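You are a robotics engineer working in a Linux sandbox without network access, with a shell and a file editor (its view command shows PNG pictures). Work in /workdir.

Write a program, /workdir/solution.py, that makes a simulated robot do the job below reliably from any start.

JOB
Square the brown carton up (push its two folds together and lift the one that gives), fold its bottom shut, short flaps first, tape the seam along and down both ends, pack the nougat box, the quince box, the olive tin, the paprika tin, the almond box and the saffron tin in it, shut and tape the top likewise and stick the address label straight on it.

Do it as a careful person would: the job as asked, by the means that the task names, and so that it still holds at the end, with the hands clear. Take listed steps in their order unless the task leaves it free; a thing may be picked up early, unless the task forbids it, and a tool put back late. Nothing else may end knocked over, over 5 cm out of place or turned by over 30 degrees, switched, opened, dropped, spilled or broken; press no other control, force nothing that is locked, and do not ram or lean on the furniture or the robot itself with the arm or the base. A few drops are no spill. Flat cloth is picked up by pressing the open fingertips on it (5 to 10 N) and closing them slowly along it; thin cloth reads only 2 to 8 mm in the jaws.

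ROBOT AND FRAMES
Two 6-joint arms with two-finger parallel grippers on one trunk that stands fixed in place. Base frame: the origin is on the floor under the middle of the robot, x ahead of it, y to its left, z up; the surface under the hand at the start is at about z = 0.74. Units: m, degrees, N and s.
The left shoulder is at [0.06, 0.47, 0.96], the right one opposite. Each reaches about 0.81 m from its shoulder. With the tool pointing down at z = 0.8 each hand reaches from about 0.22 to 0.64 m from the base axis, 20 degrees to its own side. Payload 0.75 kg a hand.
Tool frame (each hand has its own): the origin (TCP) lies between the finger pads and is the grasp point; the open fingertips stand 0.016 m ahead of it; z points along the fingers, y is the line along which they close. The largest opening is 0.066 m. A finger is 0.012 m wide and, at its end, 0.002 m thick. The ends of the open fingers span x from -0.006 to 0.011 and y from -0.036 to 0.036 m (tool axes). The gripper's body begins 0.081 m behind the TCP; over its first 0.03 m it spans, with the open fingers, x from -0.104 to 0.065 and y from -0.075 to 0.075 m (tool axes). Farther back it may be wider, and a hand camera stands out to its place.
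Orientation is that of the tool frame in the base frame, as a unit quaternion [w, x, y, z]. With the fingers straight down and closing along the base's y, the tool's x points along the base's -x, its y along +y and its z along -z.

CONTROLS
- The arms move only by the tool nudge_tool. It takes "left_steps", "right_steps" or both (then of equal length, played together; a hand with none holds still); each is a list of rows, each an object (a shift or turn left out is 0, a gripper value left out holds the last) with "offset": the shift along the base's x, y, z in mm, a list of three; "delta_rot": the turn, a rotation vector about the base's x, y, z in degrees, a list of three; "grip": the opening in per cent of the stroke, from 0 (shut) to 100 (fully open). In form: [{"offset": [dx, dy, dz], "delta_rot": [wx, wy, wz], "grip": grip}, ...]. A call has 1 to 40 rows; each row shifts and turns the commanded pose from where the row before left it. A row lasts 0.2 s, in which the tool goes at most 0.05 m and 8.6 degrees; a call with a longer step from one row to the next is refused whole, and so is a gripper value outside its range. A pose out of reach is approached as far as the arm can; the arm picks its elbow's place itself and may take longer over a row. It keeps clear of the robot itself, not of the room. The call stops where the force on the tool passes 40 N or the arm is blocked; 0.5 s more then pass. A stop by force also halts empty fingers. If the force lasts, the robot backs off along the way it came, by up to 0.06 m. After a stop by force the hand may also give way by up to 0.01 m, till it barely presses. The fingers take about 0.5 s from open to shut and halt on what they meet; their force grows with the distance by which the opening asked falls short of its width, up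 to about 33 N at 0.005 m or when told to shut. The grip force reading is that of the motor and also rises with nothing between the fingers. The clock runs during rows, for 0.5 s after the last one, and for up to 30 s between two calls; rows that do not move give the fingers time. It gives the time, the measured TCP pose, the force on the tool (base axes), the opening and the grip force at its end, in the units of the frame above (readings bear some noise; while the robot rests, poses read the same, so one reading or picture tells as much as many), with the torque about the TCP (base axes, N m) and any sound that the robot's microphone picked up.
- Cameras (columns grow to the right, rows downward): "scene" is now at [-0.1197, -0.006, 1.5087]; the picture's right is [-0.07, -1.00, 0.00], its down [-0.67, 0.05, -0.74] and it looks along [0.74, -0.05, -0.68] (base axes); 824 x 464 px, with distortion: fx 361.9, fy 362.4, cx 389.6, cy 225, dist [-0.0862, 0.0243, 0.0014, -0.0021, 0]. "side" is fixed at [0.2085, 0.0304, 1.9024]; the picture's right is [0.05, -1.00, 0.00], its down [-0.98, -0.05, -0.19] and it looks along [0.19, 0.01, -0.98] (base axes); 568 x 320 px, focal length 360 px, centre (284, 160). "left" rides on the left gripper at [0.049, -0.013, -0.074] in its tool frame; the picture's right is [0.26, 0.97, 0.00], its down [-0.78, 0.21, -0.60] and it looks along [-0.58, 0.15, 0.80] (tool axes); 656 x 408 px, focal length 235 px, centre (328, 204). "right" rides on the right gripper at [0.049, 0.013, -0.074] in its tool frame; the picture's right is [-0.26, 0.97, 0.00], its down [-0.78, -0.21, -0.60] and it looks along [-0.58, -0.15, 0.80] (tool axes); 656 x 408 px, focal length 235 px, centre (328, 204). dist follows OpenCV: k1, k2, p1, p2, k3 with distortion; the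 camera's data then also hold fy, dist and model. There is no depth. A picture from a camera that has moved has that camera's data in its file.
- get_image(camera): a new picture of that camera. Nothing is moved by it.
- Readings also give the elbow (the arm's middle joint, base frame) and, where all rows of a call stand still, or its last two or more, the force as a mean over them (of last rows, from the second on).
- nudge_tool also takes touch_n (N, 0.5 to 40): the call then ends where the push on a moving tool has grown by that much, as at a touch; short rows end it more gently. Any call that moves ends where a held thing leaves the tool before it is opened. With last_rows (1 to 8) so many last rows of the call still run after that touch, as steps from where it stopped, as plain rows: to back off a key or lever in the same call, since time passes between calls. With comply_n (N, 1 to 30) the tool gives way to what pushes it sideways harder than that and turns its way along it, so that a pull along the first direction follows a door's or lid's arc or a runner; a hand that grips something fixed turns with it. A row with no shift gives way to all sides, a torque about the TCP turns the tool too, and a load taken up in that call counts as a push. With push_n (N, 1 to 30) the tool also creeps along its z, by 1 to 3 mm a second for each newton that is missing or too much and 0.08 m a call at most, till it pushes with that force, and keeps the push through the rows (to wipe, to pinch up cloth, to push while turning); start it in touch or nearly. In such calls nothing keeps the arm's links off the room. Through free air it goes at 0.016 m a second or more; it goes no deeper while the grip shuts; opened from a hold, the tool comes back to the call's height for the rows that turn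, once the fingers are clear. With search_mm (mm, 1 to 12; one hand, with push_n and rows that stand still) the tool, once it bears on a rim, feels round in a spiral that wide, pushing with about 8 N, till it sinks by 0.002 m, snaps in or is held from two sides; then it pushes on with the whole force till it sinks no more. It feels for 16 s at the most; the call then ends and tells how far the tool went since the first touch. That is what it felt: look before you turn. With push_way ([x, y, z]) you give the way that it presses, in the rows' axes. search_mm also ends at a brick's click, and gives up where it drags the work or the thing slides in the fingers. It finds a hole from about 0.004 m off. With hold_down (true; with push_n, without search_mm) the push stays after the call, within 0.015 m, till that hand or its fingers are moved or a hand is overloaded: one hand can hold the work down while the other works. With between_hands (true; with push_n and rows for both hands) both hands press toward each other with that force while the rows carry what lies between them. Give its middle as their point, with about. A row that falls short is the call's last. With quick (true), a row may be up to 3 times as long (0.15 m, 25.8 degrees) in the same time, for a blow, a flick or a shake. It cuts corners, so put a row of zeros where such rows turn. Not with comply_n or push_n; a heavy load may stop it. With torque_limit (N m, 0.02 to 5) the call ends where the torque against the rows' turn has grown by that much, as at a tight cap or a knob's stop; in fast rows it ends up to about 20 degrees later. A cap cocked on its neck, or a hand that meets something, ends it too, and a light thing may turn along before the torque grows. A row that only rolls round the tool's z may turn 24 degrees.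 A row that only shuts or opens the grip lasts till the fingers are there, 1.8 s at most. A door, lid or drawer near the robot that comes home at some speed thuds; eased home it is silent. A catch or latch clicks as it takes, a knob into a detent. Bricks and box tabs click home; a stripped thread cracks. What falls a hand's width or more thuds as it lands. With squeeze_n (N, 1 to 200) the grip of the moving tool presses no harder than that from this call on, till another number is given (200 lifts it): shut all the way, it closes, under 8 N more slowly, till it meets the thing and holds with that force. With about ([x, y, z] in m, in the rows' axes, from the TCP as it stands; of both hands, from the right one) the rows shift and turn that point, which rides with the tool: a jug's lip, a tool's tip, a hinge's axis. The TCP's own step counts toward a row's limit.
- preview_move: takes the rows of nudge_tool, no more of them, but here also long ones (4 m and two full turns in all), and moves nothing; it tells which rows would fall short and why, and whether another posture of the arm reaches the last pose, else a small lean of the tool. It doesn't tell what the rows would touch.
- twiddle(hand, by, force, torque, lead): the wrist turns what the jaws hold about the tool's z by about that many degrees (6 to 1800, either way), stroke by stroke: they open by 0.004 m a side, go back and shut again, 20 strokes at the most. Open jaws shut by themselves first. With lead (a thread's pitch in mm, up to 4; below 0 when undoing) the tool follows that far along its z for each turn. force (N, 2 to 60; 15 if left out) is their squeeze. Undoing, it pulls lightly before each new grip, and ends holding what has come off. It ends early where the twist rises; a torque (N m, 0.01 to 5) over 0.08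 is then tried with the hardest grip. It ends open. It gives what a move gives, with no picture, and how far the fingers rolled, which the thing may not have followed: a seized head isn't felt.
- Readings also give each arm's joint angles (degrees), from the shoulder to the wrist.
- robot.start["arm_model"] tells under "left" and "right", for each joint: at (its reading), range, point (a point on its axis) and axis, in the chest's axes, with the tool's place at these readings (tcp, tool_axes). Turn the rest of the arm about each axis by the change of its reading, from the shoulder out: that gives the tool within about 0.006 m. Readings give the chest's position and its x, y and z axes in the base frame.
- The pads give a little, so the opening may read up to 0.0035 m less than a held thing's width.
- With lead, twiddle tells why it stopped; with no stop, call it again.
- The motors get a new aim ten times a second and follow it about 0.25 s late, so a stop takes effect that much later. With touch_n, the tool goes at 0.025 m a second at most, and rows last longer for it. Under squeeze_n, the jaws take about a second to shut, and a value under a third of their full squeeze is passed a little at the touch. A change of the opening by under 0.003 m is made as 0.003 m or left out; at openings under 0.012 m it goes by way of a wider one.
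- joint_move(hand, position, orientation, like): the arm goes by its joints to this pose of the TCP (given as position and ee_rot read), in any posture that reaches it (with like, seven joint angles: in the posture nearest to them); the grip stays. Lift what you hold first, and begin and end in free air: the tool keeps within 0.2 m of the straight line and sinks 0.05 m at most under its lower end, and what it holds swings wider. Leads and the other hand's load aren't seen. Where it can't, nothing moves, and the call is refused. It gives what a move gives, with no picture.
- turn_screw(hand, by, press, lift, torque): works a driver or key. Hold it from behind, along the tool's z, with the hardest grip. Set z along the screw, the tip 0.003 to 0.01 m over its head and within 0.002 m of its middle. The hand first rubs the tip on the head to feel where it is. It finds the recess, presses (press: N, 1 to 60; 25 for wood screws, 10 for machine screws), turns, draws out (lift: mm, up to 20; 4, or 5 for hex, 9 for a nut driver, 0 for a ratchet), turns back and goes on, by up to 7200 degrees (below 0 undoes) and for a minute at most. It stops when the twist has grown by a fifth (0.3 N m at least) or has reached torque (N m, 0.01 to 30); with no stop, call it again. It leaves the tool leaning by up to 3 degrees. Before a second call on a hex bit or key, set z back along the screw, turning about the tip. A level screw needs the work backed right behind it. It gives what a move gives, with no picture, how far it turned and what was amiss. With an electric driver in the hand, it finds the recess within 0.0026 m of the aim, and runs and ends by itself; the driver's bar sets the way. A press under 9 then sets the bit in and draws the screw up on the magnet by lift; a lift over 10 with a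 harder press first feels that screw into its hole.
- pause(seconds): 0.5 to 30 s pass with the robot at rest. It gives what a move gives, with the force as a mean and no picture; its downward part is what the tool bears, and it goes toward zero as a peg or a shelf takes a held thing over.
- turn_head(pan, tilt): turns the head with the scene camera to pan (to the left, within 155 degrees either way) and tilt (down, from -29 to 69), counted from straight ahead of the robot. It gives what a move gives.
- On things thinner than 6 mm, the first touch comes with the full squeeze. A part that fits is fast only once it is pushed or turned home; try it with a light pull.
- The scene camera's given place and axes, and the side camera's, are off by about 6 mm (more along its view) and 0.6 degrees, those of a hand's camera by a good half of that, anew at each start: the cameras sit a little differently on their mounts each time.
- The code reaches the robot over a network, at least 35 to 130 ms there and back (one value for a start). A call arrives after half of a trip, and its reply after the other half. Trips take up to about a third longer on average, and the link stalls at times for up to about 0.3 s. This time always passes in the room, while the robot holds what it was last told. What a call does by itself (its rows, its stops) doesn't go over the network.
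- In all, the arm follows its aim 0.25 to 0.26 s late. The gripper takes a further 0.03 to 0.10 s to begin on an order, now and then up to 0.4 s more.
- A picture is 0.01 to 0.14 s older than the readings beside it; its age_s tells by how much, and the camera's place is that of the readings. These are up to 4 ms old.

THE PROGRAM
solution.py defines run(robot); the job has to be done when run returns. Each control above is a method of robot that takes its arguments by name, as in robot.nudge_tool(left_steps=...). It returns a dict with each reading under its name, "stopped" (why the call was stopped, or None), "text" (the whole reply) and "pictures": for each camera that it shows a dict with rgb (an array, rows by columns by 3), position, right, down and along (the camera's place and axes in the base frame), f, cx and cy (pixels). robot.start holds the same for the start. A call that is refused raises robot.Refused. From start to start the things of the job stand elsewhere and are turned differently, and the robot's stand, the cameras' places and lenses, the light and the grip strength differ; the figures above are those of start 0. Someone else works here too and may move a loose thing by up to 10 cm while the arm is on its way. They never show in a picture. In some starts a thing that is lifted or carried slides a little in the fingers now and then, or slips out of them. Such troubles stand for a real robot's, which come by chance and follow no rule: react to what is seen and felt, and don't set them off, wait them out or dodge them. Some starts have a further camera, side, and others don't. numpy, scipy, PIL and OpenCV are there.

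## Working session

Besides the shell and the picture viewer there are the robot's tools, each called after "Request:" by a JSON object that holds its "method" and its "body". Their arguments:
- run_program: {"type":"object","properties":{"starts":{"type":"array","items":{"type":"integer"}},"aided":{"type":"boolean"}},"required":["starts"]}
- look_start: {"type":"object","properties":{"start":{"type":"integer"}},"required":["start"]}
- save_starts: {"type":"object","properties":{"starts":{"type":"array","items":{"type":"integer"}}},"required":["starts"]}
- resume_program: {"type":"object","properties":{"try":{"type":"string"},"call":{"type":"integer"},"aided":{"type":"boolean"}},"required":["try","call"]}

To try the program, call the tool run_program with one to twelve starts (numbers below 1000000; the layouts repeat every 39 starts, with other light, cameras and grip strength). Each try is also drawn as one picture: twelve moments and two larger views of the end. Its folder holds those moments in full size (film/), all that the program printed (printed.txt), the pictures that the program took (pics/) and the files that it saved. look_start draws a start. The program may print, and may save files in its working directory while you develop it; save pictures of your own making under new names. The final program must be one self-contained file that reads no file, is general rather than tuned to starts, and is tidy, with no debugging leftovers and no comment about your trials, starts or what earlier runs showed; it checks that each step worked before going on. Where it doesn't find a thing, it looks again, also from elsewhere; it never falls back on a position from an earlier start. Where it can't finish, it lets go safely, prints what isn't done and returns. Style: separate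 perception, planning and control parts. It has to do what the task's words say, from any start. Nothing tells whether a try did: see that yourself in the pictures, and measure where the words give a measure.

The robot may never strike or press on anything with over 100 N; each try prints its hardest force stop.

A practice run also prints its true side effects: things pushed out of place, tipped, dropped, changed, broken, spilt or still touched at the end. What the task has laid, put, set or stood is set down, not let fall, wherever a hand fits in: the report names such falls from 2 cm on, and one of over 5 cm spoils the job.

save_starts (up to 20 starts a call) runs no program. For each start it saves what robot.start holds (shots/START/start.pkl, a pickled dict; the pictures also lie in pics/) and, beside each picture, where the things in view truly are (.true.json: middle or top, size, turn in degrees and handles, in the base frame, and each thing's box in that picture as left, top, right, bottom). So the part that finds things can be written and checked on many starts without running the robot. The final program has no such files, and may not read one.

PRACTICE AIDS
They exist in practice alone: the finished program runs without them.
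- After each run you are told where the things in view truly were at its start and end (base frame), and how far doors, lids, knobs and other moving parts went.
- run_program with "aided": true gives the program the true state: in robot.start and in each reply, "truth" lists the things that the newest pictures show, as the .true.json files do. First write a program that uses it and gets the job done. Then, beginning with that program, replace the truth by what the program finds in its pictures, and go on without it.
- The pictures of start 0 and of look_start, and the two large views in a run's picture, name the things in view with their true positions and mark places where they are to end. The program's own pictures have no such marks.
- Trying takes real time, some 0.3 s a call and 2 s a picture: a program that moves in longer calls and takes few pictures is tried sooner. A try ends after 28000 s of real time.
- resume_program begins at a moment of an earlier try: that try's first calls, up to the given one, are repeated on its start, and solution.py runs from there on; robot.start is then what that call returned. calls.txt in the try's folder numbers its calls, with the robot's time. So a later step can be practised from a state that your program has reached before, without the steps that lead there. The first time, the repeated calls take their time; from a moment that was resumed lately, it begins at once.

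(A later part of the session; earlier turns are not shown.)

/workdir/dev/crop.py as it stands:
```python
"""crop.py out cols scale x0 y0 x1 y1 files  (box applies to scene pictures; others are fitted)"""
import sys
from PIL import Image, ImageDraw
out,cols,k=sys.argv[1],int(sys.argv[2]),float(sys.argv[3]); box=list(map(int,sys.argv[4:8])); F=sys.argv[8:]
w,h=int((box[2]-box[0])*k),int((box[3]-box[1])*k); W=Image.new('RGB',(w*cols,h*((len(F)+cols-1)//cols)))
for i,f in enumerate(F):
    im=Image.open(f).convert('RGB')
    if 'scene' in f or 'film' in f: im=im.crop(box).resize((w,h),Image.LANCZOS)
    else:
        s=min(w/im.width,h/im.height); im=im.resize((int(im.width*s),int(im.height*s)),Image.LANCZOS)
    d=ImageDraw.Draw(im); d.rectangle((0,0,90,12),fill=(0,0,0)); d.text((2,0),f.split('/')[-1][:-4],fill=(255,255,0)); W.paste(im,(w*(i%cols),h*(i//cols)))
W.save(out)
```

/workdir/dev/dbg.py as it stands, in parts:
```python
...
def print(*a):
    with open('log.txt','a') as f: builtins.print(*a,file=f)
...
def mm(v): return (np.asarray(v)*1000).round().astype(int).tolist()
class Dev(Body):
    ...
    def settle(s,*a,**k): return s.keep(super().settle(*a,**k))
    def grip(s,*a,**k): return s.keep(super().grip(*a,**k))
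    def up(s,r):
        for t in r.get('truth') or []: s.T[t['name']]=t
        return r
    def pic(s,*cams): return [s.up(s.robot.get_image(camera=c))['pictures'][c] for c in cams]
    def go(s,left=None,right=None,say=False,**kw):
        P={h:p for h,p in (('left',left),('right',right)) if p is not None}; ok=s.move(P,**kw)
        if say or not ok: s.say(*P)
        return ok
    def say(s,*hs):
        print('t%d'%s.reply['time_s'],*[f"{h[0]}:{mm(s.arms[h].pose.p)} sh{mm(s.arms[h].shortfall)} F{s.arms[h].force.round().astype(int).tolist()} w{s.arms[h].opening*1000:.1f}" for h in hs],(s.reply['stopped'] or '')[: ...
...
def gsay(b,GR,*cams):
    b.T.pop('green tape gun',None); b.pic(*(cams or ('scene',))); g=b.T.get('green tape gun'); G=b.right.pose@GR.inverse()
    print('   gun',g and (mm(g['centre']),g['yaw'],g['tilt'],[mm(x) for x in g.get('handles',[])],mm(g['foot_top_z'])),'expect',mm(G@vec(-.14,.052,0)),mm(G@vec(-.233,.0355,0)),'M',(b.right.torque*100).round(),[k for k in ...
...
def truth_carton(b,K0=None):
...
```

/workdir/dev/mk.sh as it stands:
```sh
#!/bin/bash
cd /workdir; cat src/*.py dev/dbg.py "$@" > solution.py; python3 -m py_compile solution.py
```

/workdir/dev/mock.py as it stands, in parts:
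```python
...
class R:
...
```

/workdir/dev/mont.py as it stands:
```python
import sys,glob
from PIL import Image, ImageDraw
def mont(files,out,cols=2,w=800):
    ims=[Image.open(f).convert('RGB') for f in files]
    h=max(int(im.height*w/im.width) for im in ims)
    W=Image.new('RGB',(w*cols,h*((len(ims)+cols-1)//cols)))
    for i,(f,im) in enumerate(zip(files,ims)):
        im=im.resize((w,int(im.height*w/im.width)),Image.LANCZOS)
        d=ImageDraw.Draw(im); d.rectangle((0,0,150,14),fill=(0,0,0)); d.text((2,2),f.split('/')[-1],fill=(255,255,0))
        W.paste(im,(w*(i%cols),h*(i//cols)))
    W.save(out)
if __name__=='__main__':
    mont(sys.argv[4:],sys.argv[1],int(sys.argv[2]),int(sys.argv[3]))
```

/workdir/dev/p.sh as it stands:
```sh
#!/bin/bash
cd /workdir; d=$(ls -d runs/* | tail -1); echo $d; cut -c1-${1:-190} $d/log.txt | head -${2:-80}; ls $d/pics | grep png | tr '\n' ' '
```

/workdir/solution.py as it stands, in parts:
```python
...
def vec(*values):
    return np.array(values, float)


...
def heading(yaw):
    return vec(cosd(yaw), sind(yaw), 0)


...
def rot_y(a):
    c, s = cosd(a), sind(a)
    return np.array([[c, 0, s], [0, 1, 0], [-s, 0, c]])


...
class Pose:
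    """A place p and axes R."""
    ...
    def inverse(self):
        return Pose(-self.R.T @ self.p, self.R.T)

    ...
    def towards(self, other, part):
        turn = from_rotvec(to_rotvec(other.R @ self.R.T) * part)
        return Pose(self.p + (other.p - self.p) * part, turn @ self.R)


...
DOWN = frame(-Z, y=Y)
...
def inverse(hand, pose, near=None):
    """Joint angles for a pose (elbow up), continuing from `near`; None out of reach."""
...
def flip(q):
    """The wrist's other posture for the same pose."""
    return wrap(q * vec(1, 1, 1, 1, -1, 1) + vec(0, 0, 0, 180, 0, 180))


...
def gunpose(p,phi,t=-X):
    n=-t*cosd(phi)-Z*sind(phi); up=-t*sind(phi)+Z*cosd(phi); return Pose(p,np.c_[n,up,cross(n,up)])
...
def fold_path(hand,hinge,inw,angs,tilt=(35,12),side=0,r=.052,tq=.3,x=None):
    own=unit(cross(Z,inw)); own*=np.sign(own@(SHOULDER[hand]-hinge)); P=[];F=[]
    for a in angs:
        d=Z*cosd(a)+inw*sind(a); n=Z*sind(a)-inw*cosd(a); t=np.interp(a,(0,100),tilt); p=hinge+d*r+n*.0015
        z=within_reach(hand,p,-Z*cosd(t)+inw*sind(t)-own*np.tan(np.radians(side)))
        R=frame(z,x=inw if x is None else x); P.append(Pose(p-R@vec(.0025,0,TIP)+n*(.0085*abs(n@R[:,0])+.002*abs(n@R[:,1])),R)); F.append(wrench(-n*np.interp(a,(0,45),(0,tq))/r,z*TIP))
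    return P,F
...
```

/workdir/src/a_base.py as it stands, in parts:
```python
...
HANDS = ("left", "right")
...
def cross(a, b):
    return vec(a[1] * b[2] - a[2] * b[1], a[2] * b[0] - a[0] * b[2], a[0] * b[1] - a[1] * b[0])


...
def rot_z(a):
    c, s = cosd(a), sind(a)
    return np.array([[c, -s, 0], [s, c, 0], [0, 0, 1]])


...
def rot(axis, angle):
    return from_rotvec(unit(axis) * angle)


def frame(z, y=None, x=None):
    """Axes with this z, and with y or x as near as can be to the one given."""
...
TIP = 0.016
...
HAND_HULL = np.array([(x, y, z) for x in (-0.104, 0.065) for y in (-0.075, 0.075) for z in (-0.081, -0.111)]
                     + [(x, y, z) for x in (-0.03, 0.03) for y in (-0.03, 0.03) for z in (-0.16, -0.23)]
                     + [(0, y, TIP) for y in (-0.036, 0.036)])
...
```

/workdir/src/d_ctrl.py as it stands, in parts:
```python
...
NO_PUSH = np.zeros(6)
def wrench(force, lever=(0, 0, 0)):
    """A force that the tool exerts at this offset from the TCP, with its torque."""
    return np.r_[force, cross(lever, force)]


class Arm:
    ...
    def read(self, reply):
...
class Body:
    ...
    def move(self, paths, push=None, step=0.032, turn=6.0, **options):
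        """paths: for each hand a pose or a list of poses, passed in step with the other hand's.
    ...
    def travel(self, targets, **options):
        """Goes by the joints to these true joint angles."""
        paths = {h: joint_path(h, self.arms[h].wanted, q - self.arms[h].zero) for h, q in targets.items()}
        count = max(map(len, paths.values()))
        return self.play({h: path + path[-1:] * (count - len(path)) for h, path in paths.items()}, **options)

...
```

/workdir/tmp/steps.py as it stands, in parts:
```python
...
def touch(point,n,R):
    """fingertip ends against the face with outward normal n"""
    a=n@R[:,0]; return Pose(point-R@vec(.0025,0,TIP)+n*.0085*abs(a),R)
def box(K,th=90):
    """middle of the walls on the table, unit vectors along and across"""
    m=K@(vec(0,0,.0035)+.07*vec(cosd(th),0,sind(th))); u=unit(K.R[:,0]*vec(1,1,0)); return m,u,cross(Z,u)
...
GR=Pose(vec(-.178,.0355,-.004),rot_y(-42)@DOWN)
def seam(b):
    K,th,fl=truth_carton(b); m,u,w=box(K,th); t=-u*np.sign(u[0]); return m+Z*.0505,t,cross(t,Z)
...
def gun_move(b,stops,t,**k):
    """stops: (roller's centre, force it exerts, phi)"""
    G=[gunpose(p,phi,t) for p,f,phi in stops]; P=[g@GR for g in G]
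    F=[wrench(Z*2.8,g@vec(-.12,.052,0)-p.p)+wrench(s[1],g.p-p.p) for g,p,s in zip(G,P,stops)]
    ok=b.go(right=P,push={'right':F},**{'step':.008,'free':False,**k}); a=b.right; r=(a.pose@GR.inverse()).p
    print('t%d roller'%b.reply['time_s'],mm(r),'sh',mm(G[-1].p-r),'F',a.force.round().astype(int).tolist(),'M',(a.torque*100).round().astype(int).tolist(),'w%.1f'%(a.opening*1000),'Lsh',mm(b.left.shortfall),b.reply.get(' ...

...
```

Request:
{"method": "resume_program", "body": {"try": "054_start17", "call": 182, "aided": true}}

```text
start 17: the program ran to its end; ended at 318 s after 30 calls; force stops 0; side effects: pc gun is still touched; parcel front bottom is still touched; picture: runs/057_start17/film.png
truly, at the start (base frame, m): brown carton middle [0.406, 0.068, 0.742], turned -90.0 degrees; nougat box middle [0.415, 0.449, 0.762], turned 79.0 degrees; brown carton inside top [0.363, 0.068, 0.813], turned -90.0 degrees; quince box middle [0.484, 0.383, 0.767], turned 79.0 degrees; olive tin middle [0.503, 0.485, 0.765], turned 79.0 degrees; paprika tin middle [0.56, 0.358, 0.77], turned 79.0 degrees; almond box middle [0.582, 0.469, 0.768], turned 79.0 degrees; saffron tin middle [0.634, 0.401, 0.762], turned 79.0 degrees; address label middle [0.437, -0.415, 0.815], turned -90.0 degrees; brown carton back bottom flap middle [0.322, -0.072, 0.751], turned to 0.0 degrees (shut 90.0, open 0.0); brown carton front bottom flap middle [0.322, 0.068, 0.742], turned to 0.0 degrees (shut 90.0, open 0.0); brown carton left bottom flap middle [0.326, 0.103, 0.748], turned to 0.0 degrees (shut 90.0, open 0.0); brown carton back wall middle [0.405, -0.072, 0.751], turned to 178.0 degrees (shut 90.0, open 0.0); brown carton left wall middle [0.406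, 0.103, 0.748], turned to 2.0 degrees (shut 90.0, open 0.0); goods board middle [0.513, 0.43, 0.745], turned 79.0 degrees; brown carton back top flap middle [0.489, -0.072, 0.751], turned to 0.0 degrees (shut 90.0, open 0.0)
truly, at the end (base frame, m): brown carton middle [0.341, 0.048, 0.859], turned -152.0 degrees; nougat box middle [0.415, 0.449, 0.762], turned 79.0 degrees; brown carton inside top [0.375, -0.015, 0.901], turned -152.0 degrees; quince box middle [0.484, 0.383, 0.767], turned 79.0 degrees; olive tin middle [0.503, 0.485, 0.765], turned 79.0 degrees; paprika tin middle [0.56, 0.358, 0.77], turned 79.0 degrees; almond box middle [0.582, 0.469, 0.768], turned 79.0 degrees; saffron tin middle [0.634, 0.401, 0.762], turned 79.0 degrees; address label middle [0.437, -0.415, 0.815], turned -90.0 degrees; brown carton front bottom flap middle [0.358, 0.017, 0.907], turned to 90.3 degrees (shut 90.0, open 0.0); green tape gun middle [0.196, -0.115, 0.974], turned 26.0 degrees; brown carton right bottom flap middle [0.31, -0.052, 0.903], turned to 90.0 degrees (shut 90.0, open 0.0); brown carton back bottom flap middle [0.387, -0.05, 0.907], turned to 90.3 degrees (shut 90.0, open 0.0); brown carton right wall middle [0.278, -0.067, 0.859], turned to 87.2 degrees (shut 90.0, open 0.0); brown carton back wall middle [0.404, -0.081, 0.859], turned to 92.8 degrees (shut 90.0, open 0.0); brown carton front top flap middle [0.341, 0.048, 0.775], turned to -0.3 degrees (shut 90.0, open 0.0)
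truly, parts that move: brown carton back bottom flap turns from 90 (shut) to 0 (open) degrees: 0 at the start, 0 to 90.3 on the way, 90.3 at the end; brown carton front bottom flap turns from 90 (shut) to 0 (open) degrees: 0 at the start, 0 to 90.3 on the way, 90.3 at the end; brown carton left bottom flap turns from 90 (shut) to 0 (open) degrees: 0 at the start, 0 to 90 on the way, 90 at the end; brown carton back wall turns from 90 (shut) to 0 (open) degrees: 178 at the start, 92.8 to 178 on the way, 92.8 at the end; brown carton left wall turns from 90 (shut) to 0 (open) degrees: 2 at the start, 2 to 2 on the way, 2 at the end; brown carton back top flap turns from 90 (shut) to 0 (open) degrees: 0 at the start, 0 to 0 on the way, 0 at the end; brown carton right bottom flap turns from 90 (shut) to 0 (open) degrees: 90 at the start, 90 to 90 on the way, 90 at the end; brown carton right wall turns from 90 (shut) to 0 (open) degrees: 87.2 at the start, 87.2 to 87.2 on the way, 87.2 at the end
```

```bash
cd /workdir && dev/p.sh
```

```text
runs/057_start17
[0.424, -0.265] 0
0.0218
t285 r:[385, -285, 959] sh[1, 3, 6] F[0, 1, -6] w21.8  
   K mid [380, -17, 858] u -147 v [0.0, -0.01, -1.0] th 87.2 bb:90 fb:90 lb:90 rb:90 err 1 7
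t294 roller [493, 56, 861] sh [-1, 1, 3] F [6, 5, -4] M [-18, 24, 1] w21.8 Lsh [2, 1, 2] 
t301 roller [418, 7, 925] sh [-5, -2, -5] F [9, 10, 3] M [-10, 16, -7] w21.8 Lsh [3, 2, 2] 
   K mid [380, -18, 859] u -147 v [0.01, 0.0, -1.0] th 87.2 bb:90 fb:90 lb:90 rb:90 err 1 8
   K mid [370, -16, 859] u -152 v [-0.0, -0.0, -1.0] th 87.2 bb:90 fb:90 rb:90 err 1 7
t307 l:[309, 16, 926] sh[0, -1, 2] F[-1, 0, 18] w66.0  
   K mid [371, -17, 859] u -152 v [-0.0, 0.0, -1.0] th 87.2 bb:90 fb:90 rb:90 err 1 7
t314 roller [254, -78, 903] sh [7, 2, 6] F [0, -1, -3] M [-17, 39, 2] w21.8 Lsh [-1, -1, 2] 
[ 68.  -29.9 144.   78.7  14.4  33.1]
t316 roller [253, -73, 886] sh [13, -1, 4] F [-7, -4, 1] M [-56, 77, -37] w22.1 Lsh [-1, -1, 2] 
   gun ([193, -113, 1009], 27.0, 90, [[118, -151, 1053]], [864, 1153]) expect [187, -111, 1014] [115, -151, 1060] M [-56.  77. -37.] []
t317 roller [258, -75, 853] sh [8, 1, 2] F [-7, -4, 1] M [-52, 93, -25] w21.8 Lsh [-2, -2, 2] 
   gun ([196, -115, 974], 26.0, 90, [[120, -152, 1019]], [831, 1118]) expect [190, -112, 981] [118, -152, 1026] M [-52.  93. -25.] []
[ 67.2 -22.  150.6 124.3  19.4 -15.2]
219_scene.png 220_side.png 227_side.png 228_scene.png 236_side.png 237_scene.png 239_side.png 240_scene.png 242_side.png 243_scene.png 246_scene.png 248_scene.png 249_left.png 
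```

```bash
cd /workdir && python3 dev/mont.py /tmp/m.png 2 700 runs/057_start17/pics/248_scene.png runs/057_start17/pics/249_left.png && ls runs/057_start17/film
```

```text
00_270s.png
01_273s.png
02_286s.png
03_286s.png
04_302s.png
05_302s.png
06_306s.png
07_308s.png
08_316s.png
09_316s.png
10_318s.png
11_318s.png
```

View /tmp/m.png

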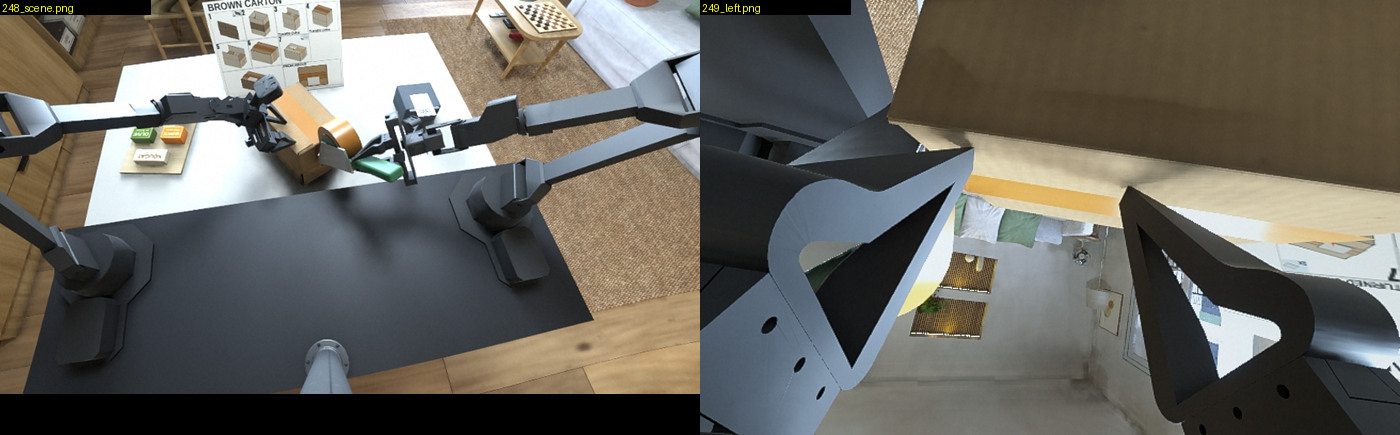

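View /workdir/runs/057_start17/film.png

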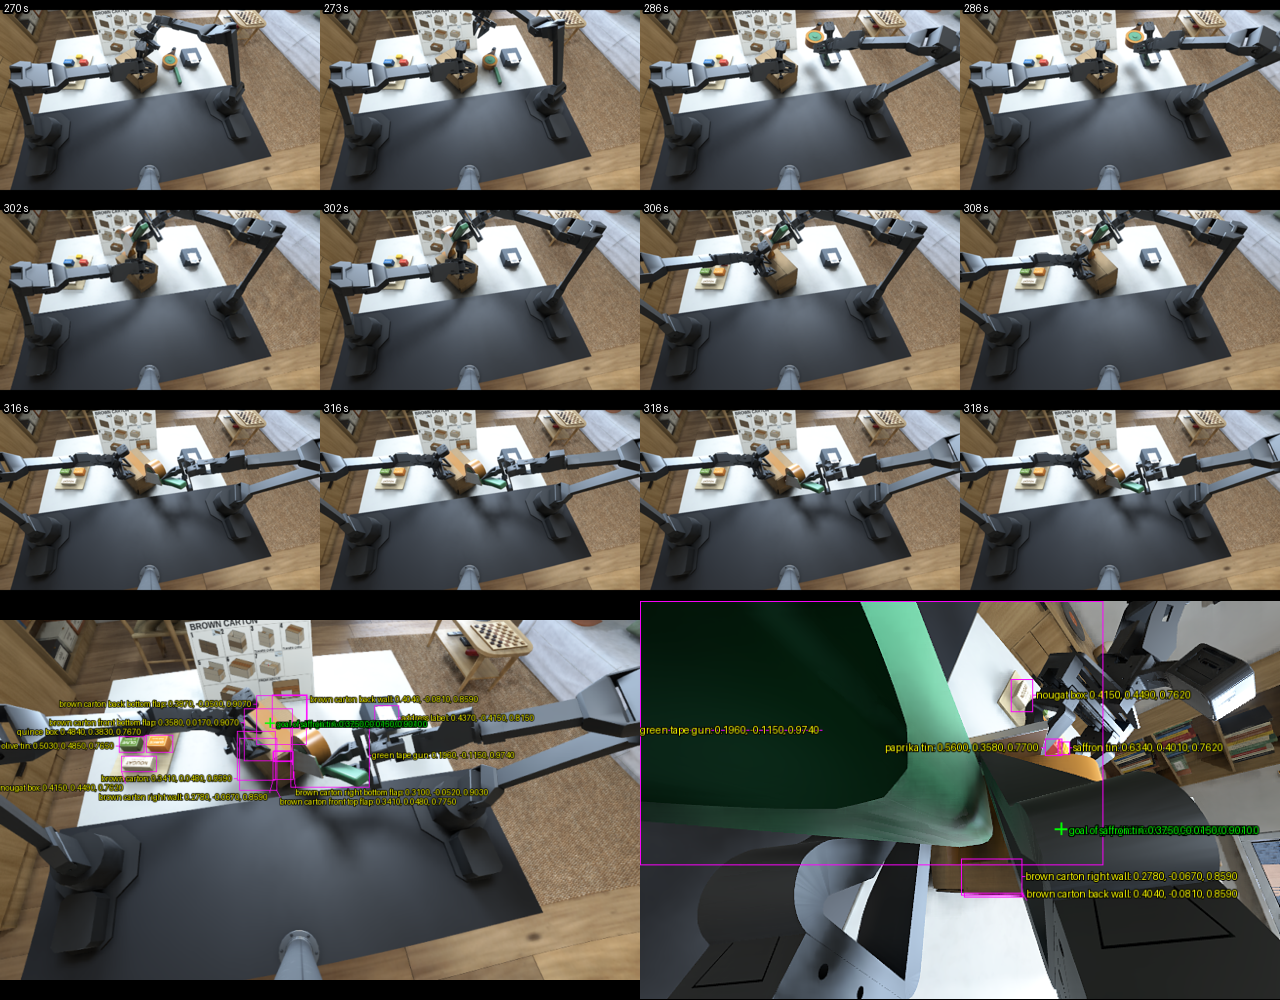

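```bash
cd /workdir && python3 dev/crop.py /tmp/m.png 2 4 310 90 490 230 runs/057_start17/pics/246_scene.png runs/057_start17/pics/248_scene.png; grep -l . runs/0{2,3}*/solution.py | wc -l; ls shots/17/pics
```

```text
20
000_left.json
000_left.png
000_left.true.json
000_right.json
000_right.png
000_right.true.json
000_scene.json
000_scene.png
000_scene.true.json
000_side.json
000_side.png
000_side.true.json
```

View /tmp/m.png

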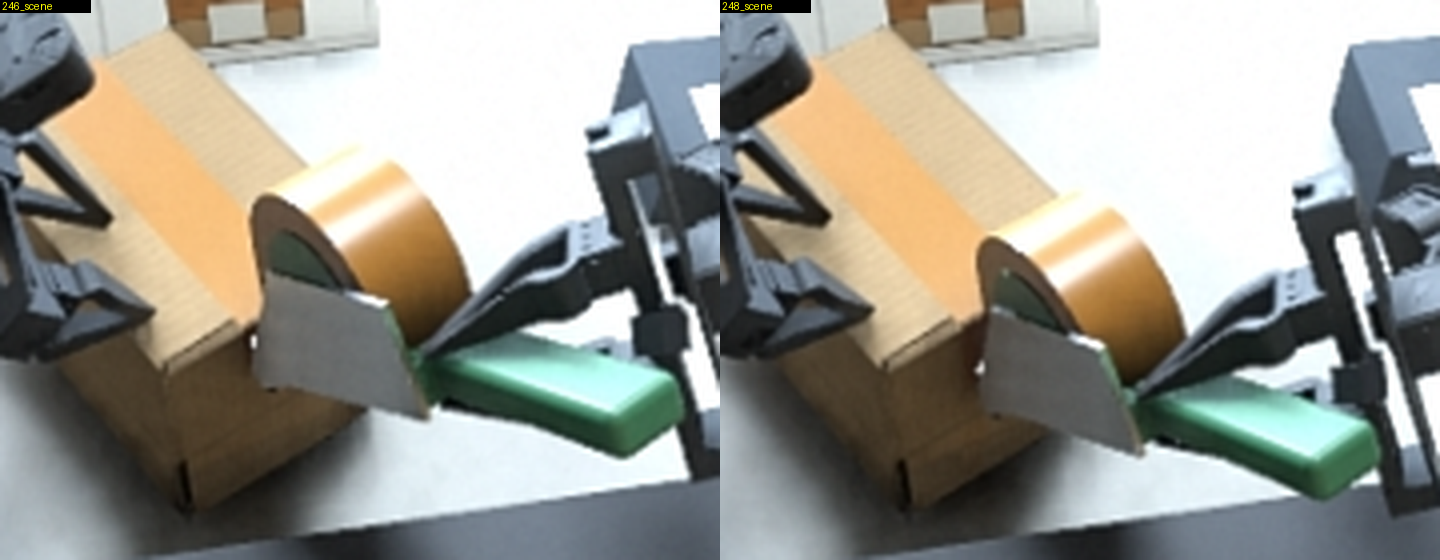

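```bash
cd /workdir && tail -1 runs/057_start17/calls.txt; cut -c1-170 runs/049_start17/log.txt | grep gun | head -2; cat > tmp/e.py <<'EOF'
def run(robot):
    b=Dev(robot); top,t,left=seam(b)
    for d in (.135,.15,.17,.19):
        gun_move(b,[(top+t*d-Z*.055,0*t,38)],t); gsay(b,GR,'scene')
    b.pic('right','side'); seam(b)
EOF
dev/mk.sh tmp/steps.py tmp/e.py && python3 dev/mock.py 17 ".371,-.017,28,-1" 057
```

```text
212 317.9 s get_image
   gun ([471, 26, 1013], 15.0, 89, [[411, 10, 1085]], [848, 1177]) expect [470, 22, 1016] [412, 4, 1089] M [-9. 22.  3.] []
   gun ([464, 17, 1012], 13.0, 89, [[403, 2, 1084]], [848, 1176]) expect [462, 13, 1016] [403, -3, 1088] M [  8. -49. -14.] []Traceback (most recent call last):
  File "/workdir/dev/mock.py", line 43, in <module>
    os.makedirs('/tmp/mock',exist_ok=True); os.chdir('/tmp/mock'); open('log.txt','w').close(); r=R(); S['run'](r); print('mock ok',r.n,'calls',round(r.t),'s','hull',r.warn, [l.strip()[:150] for l in open('log.txt') if l.startswith(('none','!!'))])
                                                                                                       ~~~~~~~~^^^
  File "/workdir/solution.py", line 646, in run
    gun_move(b,[(top+t*d-Z*.055,0*t,38)],t); gsay(b,GR,'scene')
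    ~~~~~~~~^^^^^^^^^^^^^^^^^^^^^^^^^^^^^^^
  File "/workdir/solution.py", line 609, in gun_move
    ok=b.go(right=P,push={'right':F},**{'step':.008,'free':False,**k}); a=b.right; r=(a.pose@GR.inverse()).p
  File "/workdir/solution.py", line 456, in go
    P={h:p for h,p in (('left',left),('right',right)) if p is not None}; ok=s.move(P,**kw)
                                                                            ~~~~~~^^^^^^^^
  File "/workdir/solution.py", line 360, in move
    return self.play({h: self.arms[h].joints_along(poses[h]) for h in paths}, loads, **options)
                         ~~~~~~~~~~~~~~~~~~~~~~~~~^^^^^^^^^^
  File "/workdir/solution.py", line 293, in joints_along
    raise Failure(f"the {self.hand} arm does not reach {pose.p.round(3)}")
<run_path>.Failure: the right arm does not reach [ 0.1 -0.2  1. ]
```

```bash
cd /workdir && cat > tmp/e.py <<'EOF'
def run(robot):
    b=Dev(robot); top,t,left=seam(b)
    for d,z,phi in ((.135,-.055,38),(.15,-.055,40),(.155,-.02,42),(.15,.04,45)):
        gun_move(b,[(top+t*d+Z*z,0*t,phi)],t); gsay(b,GR,'scene'); print(b.right.q)
    b.pic('right','side'); seam(b)
EOF
dev/mk.sh tmp/steps.py tmp/e.py && python3 dev/mock.py 17 ".371,-.017,28,-1" 057 && grep '^\[' /tmp/mock/log.txt
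```

```text
mock ok 5 calls 6 s hull {} []
[ 70.2 -24.7 152.3 131.5  17.  -21.5]
[ 71.8 -27.3 152.2 123.3  13.9 -10.5]
[ 70.5 -32.7 145.   71.1  12.8  44. ]
[ 66.7 -34.4 132.   38.4  26.   79.4]
```

Request:
{"method": "resume_program", "body": {"try": "057_start17", "call": 212, "aided": true}}

```text
start 17: the program ran to its end; ended at 325 s after 14 calls; force stops 0; side effects: pc gun is still touched; parcel front bottom is still touched; picture: runs/058_start17/film.png
truly, at the start (base frame, m): brown carton middle [0.406, 0.068, 0.742], turned -90.0 degrees; nougat box middle [0.415, 0.449, 0.762], turned 79.0 degrees; brown carton inside top [0.363, 0.068, 0.813], turned -90.0 degrees; quince box middle [0.484, 0.383, 0.767], turned 79.0 degrees; olive tin middle [0.503, 0.485, 0.765], turned 79.0 degrees; paprika tin middle [0.56, 0.358, 0.77], turned 79.0 degrees; almond box middle [0.582, 0.469, 0.768], turned 79.0 degrees; saffron tin middle [0.634, 0.401, 0.762], turned 79.0 degrees; address label middle [0.437, -0.415, 0.815], turned -90.0 degrees; brown carton back bottom flap middle [0.322, -0.072, 0.751], turned to 0.0 degrees (shut 90.0, open 0.0); brown carton front bottom flap middle [0.322, 0.068, 0.742], turned to 0.0 degrees (shut 90.0, open 0.0); brown carton left bottom flap middle [0.326, 0.103, 0.748], turned to 0.0 degrees (shut 90.0, open 0.0); brown carton back wall middle [0.405, -0.072, 0.751], turned to 178.0 degrees (shut 90.0, open 0.0); brown carton left wall middle [0.406, 0.103, 0.748], turned to 2.0 degrees (shut 90.0, open 0.0); goods board middle [0.513, 0.43, 0.745], turned 79.0 degrees; brown carton back top flap middle [0.489, -0.072, 0.751], turned to 0.0 degrees (shut 90.0, open 0.0)
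truly, at the end (base frame, m): brown carton middle [0.341, 0.048, 0.859], turned -152.0 degrees; nougat box middle [0.415, 0.449, 0.762], turned 79.0 degrees; brown carton inside top [0.375, -0.015, 0.901], turned -152.0 degrees; quince box middle [0.484, 0.383, 0.767], turned 79.0 degrees; olive tin middle [0.503, 0.485, 0.765], turned 79.0 degrees; paprika tin middle [0.56, 0.358, 0.77], turned 79.0 degrees; almond box middle [0.582, 0.469, 0.768], turned 79.0 degrees; saffron tin middle [0.634, 0.401, 0.762], turned 79.0 degrees; address label middle [0.437, -0.415, 0.815], turned -90.0 degrees; brown carton front bottom flap middle [0.358, 0.017, 0.907], turned to 90.3 degrees (shut 90.0, open 0.0); green tape gun middle [0.189, -0.119, 1.083], turned 26.0 degrees; brown carton right bottom flap middle [0.31, -0.052, 0.903], turned to 90.0 degrees (shut 90.0, open 0.0); brown carton back bottom flap middle [0.387, -0.05, 0.907], turned to 90.3 degrees (shut 90.0, open 0.0); brown carton right wall middle [0.278, -0.067, 0.859], turned to 87.2 degrees (shut 90.0, open 0.0); brown carton left bottom flap middle [0.434, 0.019, 0.903], turned to 90.0 degrees (shut 90.0, open 0.0); brown carton back wall middle [0.404, -0.081, 0.859], turned to 92.8 degrees (shut 90.0, open 0.0)
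truly, parts that move: brown carton back bottom flap turns from 90 (shut) to 0 (open) degrees: 0 at the start, 0 to 90.3 on the way, 90.3 at the end; brown carton front bottom flap turns from 90 (shut) to 0 (open) degrees: 0 at the start, 0 to 90.3 on the way, 90.3 at the end; brown carton left bottom flap turns from 90 (shut) to 0 (open) degrees: 0 at the start, 0 to 90 on the way, 90 at the end; brown carton back wall turns from 90 (shut) to 0 (open) degrees: 178 at the start, 92.8 to 178 on the way, 92.8 at the end; brown carton left wall turns from 90 (shut) to 0 (open) degrees: 2 at the start, 2 to 2 on the way, 2 at the end; brown carton back top flap turns from 90 (shut) to 0 (open) degrees: 0 at the start, 0 to 0 on the way, 0 at the end; brown carton right bottom flap turns from 90 (shut) to 0 (open) degrees: 90 at the start, 90 to 90 on the way, 90 at the end; brown carton right wall turns from 90 (shut) to 0 (open) degrees: 87.2 at the start, 87.2 to 87.2 on the way, 87.2 at the end
```

```bash
cd /workdir && dev/p.sh; d=$(ls -d runs/* | tail -1); python3 dev/crop.py /tmp/m.png 2 3 290 70 510 230 $(ls $d/pics/*scene.png | sed -n 2,5p)
```

```text
runs/058_start17
   K mid [372, -16, 858] u -151 v [-0.0, -0.0, -1.0] th 87.2 bb:90 fb:90 lb:90 rb:90 err 1 7
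t319 roller [252, -82, 854] sh [2, 1, 0] F [2, 3, -4] M [-7, 26, 8] w21.8 Lsh [-2, -1, 2] 
   gun ([187, -122, 975], 25.0, 89, [[111, -158, 1018]], [831, 1118]) expect [182, -118, 981] [108, -158, 1025] M [-7. 26.  8.] []
[ 69.4 -24.2 152.  127.2  17.1 -17.9]
t320 roller [238, -89, 852] sh [2, 1, 2] F [1, 2, -5] M [-8, 25, 5] w21.8 Lsh [-2, -1, 2] 
   gun ([179, -127, 976], 25.0, 90, [[104, -163, 1022]], [830, 1122]) expect [173, -124, 982] [101, -162, 1030] M [-8. 25.  5.] []
[ 70.9 -26.7 152.3 121.1  14.6  -8.7]
t322 roller [234, -88, 892] sh [2, -2, -3] F [-2, 2, -4] M [-7, 22, -6] w21.8 Lsh [-2, -1, 2] 
   gun ([179, -125, 1019], 26.0, 90, [[105, -161, 1068]], [871, 1167]) expect [173, -122, 1024] [102, -161, 1074] M [-7. 22. -6.] []
[ 70.1 -32.1 145.8  72.4  14.   42.1]
t324 roller [239, -88, 952] sh [2, 0, -3] F [-1, -1, -6] M [-4, 19, -4] w21.8 Lsh [-2, -1, 2] 
   gun ([189, -119, 1083], 26.0, 90, [[118, -154, 1135]], [931, 1234]) expect [184, -118, 1087] [115, -155, 1141] M [-4. 19. -4.] []
[ 66.2 -33.7 132.6  40.   27.2  77. ]
   K mid [372, -16, 858] u -151 v [-0.0, -0.0, -1.0] th 87.2 bb:90 fb:90 lb:90 rb:90 err 1 7
252_left.png 253_side.png 254_scene.png 256_scene.png 258_scene.png 260_scene.png 262_scene.png 263_right.png 264_side.png 265_side.png 266_scene.png 
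```

View /tmp/m.png

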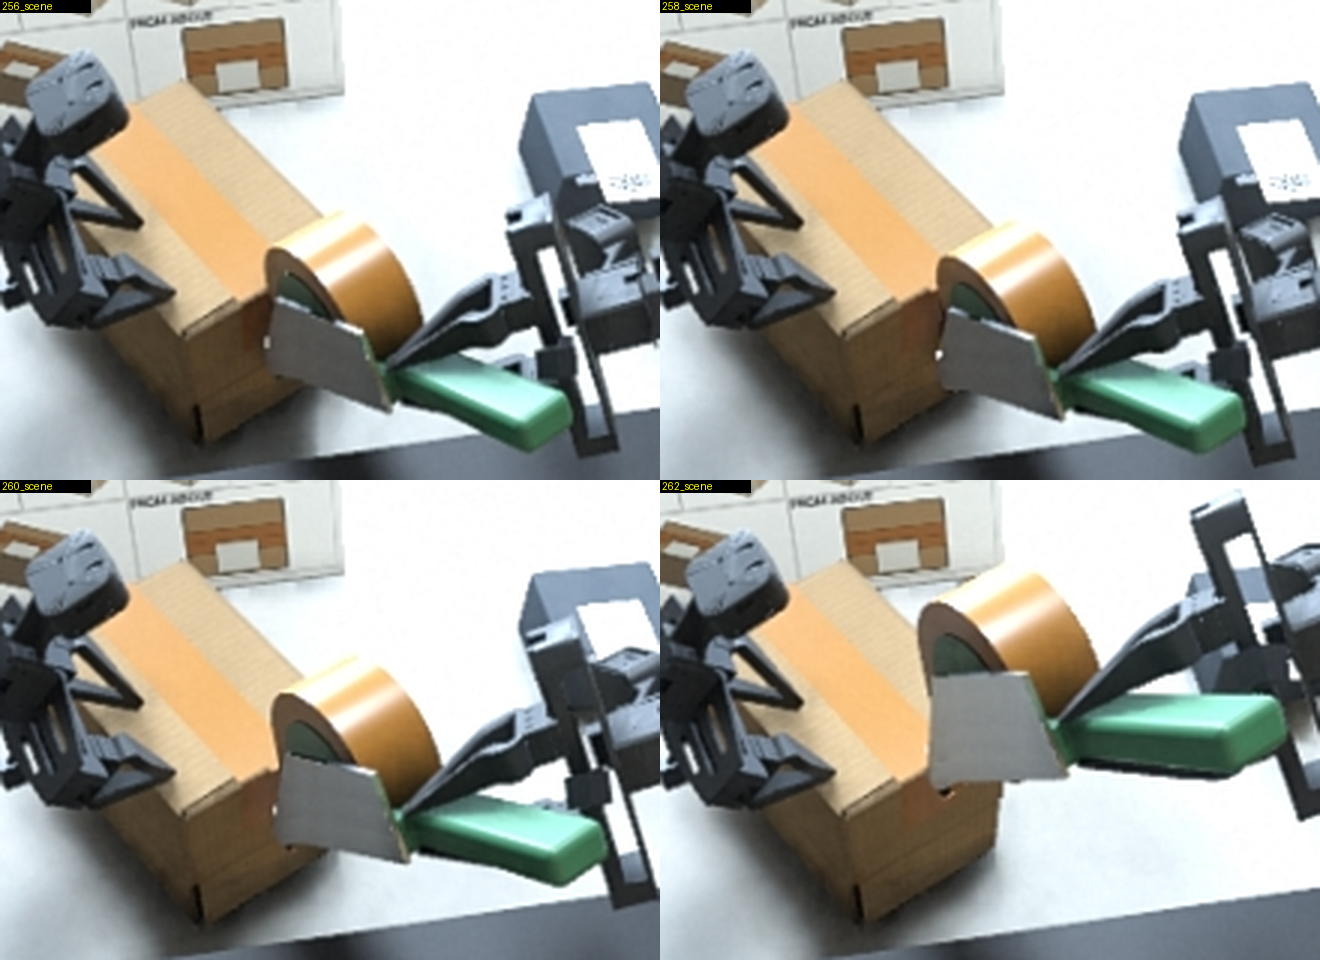

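```bash
cd /workdir && cat > tmp/scan.py <<'EOF'
import runpy; S=runpy.run_path('/workdir/solution.py'); globals().update(S)
GR2=Pose(vec(-.184,.0355,-.004),rot_y(-42)@DOWN)
def gunp(top,t,far=60,mid=52):
    w=top-t*.12; st=[(w-t*.015+Z*.04,far),(w-t*.015-Z*.048,far),(w-Z*.048,far),(w+Z*.012,far),(top-t*.04+Z*.012,mid),(top+t*.03+Z*.012,46),(top+t*.12+Z*.012,40),(top+t*.12-Z*.02,38),(top+t*.12-Z*.055,38),(top+t*.14-Z*.05,42),(top+t*.14+Z*.04,48)]
    P=[gunpose(p,phi,t)@GR2 for p,phi in st]; return [a.towards(b,s) for a,b in zip(P,P[1:]) for s in (0,.5)]+P[-1:]
def info(h,P,fl):
    q=inverse(h,P[0])
    if q is None: return None
    q=flip(q) if fl else q; Q=[]
    for p in P:
        q=inverse(h,p,q)
        if q is None: return None
        Q.append(q)
    Q=np.array(Q); return int(min(map(joint_margin,Q))),int(np.abs(Q[:,4]).min()),int(Q[:,2].min()),int(1000*min(map(platform_clearance,P)))
for az in (212,220,228):
  for cx,cy in ((.385,-.03),(.385,0),(.385,.02),(.40,0),(.37,0)):
    t=heading(az); out=[]
    for z in (.909,.841):
        top=vec(cx,cy,z); out.append(info('right',gunp(top,t),False))
    lean=[]
    for h,s in (('left',-1),('right',1)):
        P,F=fold_path(h,vec(cx,cy,.904)+s*t*.1065,-s*t,(0,60,130),(20,5),0,.024); lean.append([int(np.degrees(np.arcsin(abs(p.R[2,1])))) for p in P])
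    print(az,cx,cy,out,lean)
EOF
python3 tmp/scan.py
```

```text
(no output)
```

```bash
cd /workdir && cat log.txt; rm log.txt; sed -i 's/globals().update(S)/S.pop("print"); globals().update(S)/' tmp/scan.py
```

```text
212 0.385 -0.03 [(26, 31, 37, 91), (20, 33, 55, 31)] [[20, 16, 13], [0, 0, 0]]
212 0.385 0 [None, (25, 28, 45, 31)] [[16, 11, 7], [0, 0, 0]]
212 0.385 0.02 [None, (24, 26, 36, 31)] [[12, 7, 4], [0, 0, 0]]
212 0.4 0 [None, (25, 31, 37, 39)] [[19, 14, 11], [0, 0, 0]]
212 0.37 0 [(28, 23, 30, 91), (23, 26, 51, 23)] [[12, 9, 5], [0, 0, 0]]
220 0.385 -0.03 [None, (23, 51, 44, 61)] [[15, 12, 10], [0, 0, 0]]
220 0.385 0 [None, (21, 46, 30, 61)] [[9, 6, 4], [0, 0, 0]]
220 0.385 0.02 [None, None] [[7, 3, 1], [0, 0, 0]]
220 0.4 0 [None, None] [[13, 10, 6], [0, 0, 0]]
220 0.37 0 [None, (24, 44, 39, 46)] [[7, 4, 1], [0, 0, 0]]
228 0.385 -0.03 [None, (21, 63, 29, 62)] [[8, 8, 5], [0, 0, 0]]
228 0.385 0 [None, None] [[3, 2, 1], [0, 0, 0]]
228 0.385 0.02 [None, None] [[0, 0, 0], [0, 0, 0]]
228 0.4 0 [None, None] [[6, 5, 3], [0, 0, 0]]
228 0.37 0 [None, None] [[0, 0, 0], [0, 0, 0]]
```

```bash
cd /workdir && cat >> tmp/steps.py <<'EOF'
def roll_path(m,w,side,start,way,m2,T=32,drop=.02):
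    """side +1 left, -1 right; start: angle of the fingertip line"""
    n=w*side; u=cross(w,Z); c0=m-Z*drop; c1=m2+Z*drop; hi=.908; out=[]
    keys=[(c0,0),(c0*vec(1,1,0)+Z*.87,0)]+[((c0+(c1-c0)*s)*vec(1,1,0)+Z*(hi-.012*abs(2*s-1)**4),180*s) for s in np.linspace(0,1,19)]+[(c1*vec(1,1,0)+Z*.85,180),(c1,180)]
    for c,a in keys:
        y=rot(w,start+way*a)@u; up=cross(n,y); R=frame(-n-up*up[2]*np.tan(np.radians(T)),y=y)
        out.append(touch(c+n*.073,n,R))
    return out
EOF
dev/mk.sh tmp/steps.py tmp/e.py; cat > tmp/scan2.py <<'EOF'
exec(open('/workdir/tmp/scan.py').read().split('for az in')[0])
m=vec(.38,-.025,.859); m2=vec(.38,-.005,.793); w=heading(122)
for h,side in (('left',1),('right',-1)):
  for way in (1,-1):
    for start in (-30,-15,0,15,30,150,165,180,195,210):
        P=roll_path(m,w,side,start,way,m2); r=[info(h,P,f) for f in (False,True)]
        r=[(f,x) for f,x in enumerate(r) if x and x[0]>3 and x[1]>8]
        if r: print(h,way,start,r,'low',mm(min((p@HAND_HULL)[:,2].min() for p in P)))
EOF
python3 tmp/scan2.py
```

```text
left 1 -30 [(1, (32, 14, 124, 18))] low 734
left 1 -15 [(1, (18, 16, 124, 11))] low 754
left 1 195 [(1, (26, 16, 125, 3))] low 780
left 1 210 [(1, (33, 15, 125, 2))] low 760
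left -1 15 [(1, (23, 15, 124, 0))] low 754
left -1 30 [(1, (32, 14, 124, -1))] low 734
left -1 150 [(1, (33, 15, 126, 18))] low 760
left -1 165 [(1, (23, 17, 125, 11))] low 780
right 1 150 [(0, (7, 66, 45, 139))] low 734
right 1 165 [(0, (8, 67, 46, 158))] low 754
right 1 180 [(0, (8, 68, 46, 165))] low 774
right 1 195 [(0, (8, 69, 47, 165))] low 754
right 1 210 [(0, (4, 69, 47, 165))] low 734
right -1 -30 [(0, (7, 65, 45, 139))] low 760
right -1 -15 [(0, (7, 67, 44, 158))] low 780
right -1 0 [(0, (7, 69, 44, 165))] low 800
right -1 15 [(0, (6, 69, 43, 165))] low 780
right -1 30 [(0, (4, 69, 43, 165))] low 760
```

```bash
cd /workdir && cat >> tmp/steps.py <<'EOF'
def put_gun(b):
    G=Pose(vec(.424,-.265,.769),rot_z(0))@Pose(vec(.14,-.052,0),np.eye(3)); P=G@Pose(GR.p-X*.006,GR.R); back=-P.R[:,2]
    b.go(right=b.right.goal+Z*.02-Y*.06,push={'right':Z*2.8},free=False); b.travel({'right':flip(inverse('right',P+Z*.2))},free=False)
    b.go(right=P+Z*.02,push={'right':wrench(Z*2.8,G@vec(-.12,.052,0)-P.p)}); b.settle('right'); b.go(right=[P+Z*.003,P],push={'right':[b.right.push,NO_PUSH]},step=.006,free=False,say=True)
    b.grip('right',.036); b.go(right=[P+back*.03,P+back*.06+Z*.1]); b.T={}; b.pic('side'); print(b.T.get('green tape gun'))
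def turn_over(b,m2):
    K,th,fl=truth_carton(b); m,u,w=box(K,th); w=w*np.sign(w[1]); N={'left':w,'right':-w}
    P={'left':roll_path(m,w,1,165,-1,m2),'right':roll_path(m,w,-1,-10,-1,m2)}
    q={h:inverse(h,P[h][0]+N[h]*.03+Z*.12) for h in HANDS}; q['left']=flip(q['left']); print(q)
    b.travel(q,grip={h:.066 for h in HANDS}); b.move({h:[P[h][0]+N[h]*.03+Z*.02,P[h][0]+N[h]*.012] for h in HANDS}); b.settle(*HANDS); b.say(*HANDS)
    F=lambda h,p,f:wrench(-N[h]*f,p.R[:,2]*TIP)
    b.go(P['left'][0],P['right'][0],step=.004,free=False,say=True)
    b.go(P['left'][0],P['right'][0],push={h:F(h,P[h][0],8) for h in HANDS},free=False,say=True); truth_carton(b)
    for a,z in ((1,3),(3,8),(8,13),(13,18),(18,22),(22,23)):
        if not b.go(P['left'][a:z],P['right'][a:z],push={h:[F(h,p,8) for p in P[h][a:z]] for h in HANDS},step=.012,turn=5,free=False,say=True): return
        truth_carton(b)
    b.go(P['left'][-1],P['right'][-1],push={h:0*Z for h in HANDS},free=False); b.move({h:[P[h][-1]+N[h]*.02,P[h][-1]+N[h]*.04+Z*.15] for h in HANDS}); truth_carton(b)
EOF
cat > tmp/e.py <<'EOF'
def run(robot):
    b=Dev(robot); b.go(left=[b.left.goal,b.left.goal+Z*.03+Y*.03,b.left.goal+Z*.08+Y*.1],push={'left':0*Z}); put_gun(b); turn_over(b,vec(.38,-.005,.793))
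EOF
dev/mk.sh tmp/steps.py tmp/e.py && python3 dev/mock.py 17 ".371,-.017,28,-1" 058; tail -1 runs/058*/calls.txt
```

```text
mock ok 26 calls 48 s hull {} []
226 324.9 s get_image
```

Request:
{"method": "resume_program", "body": {"try": "058_start17", "call": 226, "aided": true}}

```text
start 17: the program crashed; ended at 345 s after 14 calls; force stops 0; side effects: none; picture: runs/059_start17/film.png
truly, at the start (base frame, m): brown carton middle [0.406, 0.068, 0.742], turned -90.0 degrees; nougat box middle [0.415, 0.449, 0.762], turned 79.0 degrees; brown carton inside top [0.363, 0.068, 0.813], turned -90.0 degrees; quince box middle [0.484, 0.383, 0.767], turned 79.0 degrees; olive tin middle [0.503, 0.485, 0.765], turned 79.0 degrees; paprika tin middle [0.56, 0.358, 0.77], turned 79.0 degrees; almond box middle [0.582, 0.469, 0.768], turned 79.0 degrees; saffron tin middle [0.634, 0.401, 0.762], turned 79.0 degrees; address label middle [0.437, -0.415, 0.815], turned -90.0 degrees; brown carton back bottom flap middle [0.322, -0.072, 0.751], turned to 0.0 degrees (shut 90.0, open 0.0); brown carton front bottom flap middle [0.322, 0.068, 0.742], turned to 0.0 degrees (shut 90.0, open 0.0); brown carton left bottom flap middle [0.326, 0.103, 0.748], turned to 0.0 degrees (shut 90.0, open 0.0); brown carton back wall middle [0.405, -0.072, 0.751], turned to 178.0 degrees (shut 90.0, open 0.0); brown carton left wall middle [0.406, 0.103, 0.748], turned to 2.0 degrees (shut 90.0, open 0.0); goods board middle [0.513, 0.43, 0.745], turned 79.0 degrees; brown carton back top flap middle [0.489, -0.072, 0.751], turned to 0.0 degrees (shut 90.0, open 0.0)
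truly, at the end (base frame, m): brown carton middle [0.341, 0.049, 0.859], turned -152.0 degrees; nougat box middle [0.415, 0.449, 0.762], turned 79.0 degrees; brown carton inside top [0.375, -0.014, 0.901], turned -152.0 degrees; quince box middle [0.484, 0.383, 0.767], turned 79.0 degrees; olive tin middle [0.503, 0.485, 0.765], turned 79.0 degrees; paprika tin middle [0.56, 0.358, 0.77], turned 79.0 degrees; almond box middle [0.582, 0.469, 0.768], turned 79.0 degrees; saffron tin middle [0.634, 0.401, 0.762], turned 79.0 degrees; address label middle [0.437, -0.415, 0.815], turned -90.0 degrees; brown carton front bottom flap middle [0.358, 0.017, 0.907], turned to 90.3 degrees (shut 90.0, open 0.0); brown carton back wall middle [0.403, -0.08, 0.859], turned to 92.8 degrees (shut 90.0, open 0.0); green tape gun middle [0.448, -0.263, 0.769], turned 6.0 degrees; brown carton left bottom flap middle [0.434, 0.019, 0.903], turned to 90.0 degrees (shut 90.0, open 0.0); brown carton right bottom flap middle [0.31, -0.051, 0.903], turned to 90.0 degrees (shut 90.0, open 0.0); brown carton back bottom flap middle [0.386, -0.049, 0.907], turned to 90.3 degrees (shut 90.0, open 0.0); brown carton right wall middle [0.278, -0.067, 0.859], turned to 87.2 degrees (shut 90.0, open 0.0)
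truly, parts that move: brown carton back bottom flap turns from 90 (shut) to 0 (open) degrees: 0 at the start, 0 to 90.3 on the way, 90.3 at the end; brown carton front bottom flap turns from 90 (shut) to 0 (open) degrees: 0 at the start, 0 to 90.3 on the way, 90.3 at the end; brown carton left bottom flap turns from 90 (shut) to 0 (open) degrees: 0 at the start, 0 to 90 on the way, 90 at the end; brown carton back wall turns from 90 (shut) to 0 (open) degrees: 178 at the start, 92.8 to 178 on the way, 92.8 at the end; brown carton left wall turns from 90 (shut) to 0 (open) degrees: 2 at the start, 2 to 2 on the way, 2 at the end; brown carton back top flap turns from 90 (shut) to 0 (open) degrees: 0 at the start, 0 to 0.7 on the way, 0.7 at the end; brown carton right bottom flap turns from 90 (shut) to 0 (open) degrees: 90 at the start, 90 to 90 on the way, 90 at the end; brown carton right wall turns from 90 (shut) to 0 (open) degrees: 87.2 at the start, 87.2 to 87.2 on the way, 87.2 at the end
Traceback (most recent call last):
  File "solution.py", line 669, in run
    b=Dev(robot); b.go(left=[b.left.goal,b.left.goal+Z*.03+Y*.03,b.left.goal+Z*.08+Y*.1],push={'left':0*Z}); put_gun(b); turn_over(b,vec(.38,-.005,.793))
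                                                                                                                         ~~~~~~~~~^^^^^^^^^^^^^^^^^^^^^^^
  File "solution.py", line 660, in turn_over
    b.travel(q,grip={h:.066 for h in HANDS}); b.move({h:[P[h][0]+N[h]*.03+Z*.02,P[h][0]+N[h]*.012] for h in HANDS}); b.settle(*HANDS); b.say(*HANDS)
                                              ~~~~~~^^^^^^^^^^^^^^^^^^^^^^^^^^^^^^^^^^^^^^^^^^^^^^^^^^^^^^^^^^^^^^^
  File "solution.py", line 360, in move
    return self.play({h: self.arms[h].joints_along(poses[h]) for h in paths}, loads, **options)
                         ~~~~~~~~~~~~~~~~~~~~~~~~~^^^^^^^^^^
  File "solution.py", line 293, in joints_along
    raise Failure(f"the {self.hand} arm does not reach {pose.p.round(3)}")
<run_path>.Failure: the left arm does not reach [0.3 0.1 0.9]
```

```bash
cd /workdir && dev/p.sh
```

```text
runs/059_start17
t338 r:[401, -279, 782] sh[-21, -3, -17] F[-1, 0, -2] w21.8  
{'name': 'green tape gun', 'centre': [0.448, -0.263, 0.769], 'size': [0.307, 0.125, 0.058], 'yaw': 6.0, 'tilt': 0, 'foot_top_z': [0.74, 0.798], 'handles': [[0.357, -0.29, 0.769]]}
   K mid [372, -16, 858] u -152 v [-0.0, 0.0, -1.0] th 87.2 bb:90 fb:90 lb:90 rb:90 err 1 7
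{'left': array([ 58.5,  -0.7, 131.6,  25. , -12. , 141. ]), 'right': array([23.4, 29.5, 84.9, 61.6, 76.8, 57.6])}
268_scene.png 279_side.png 280_side.png 281_scene.png 
```

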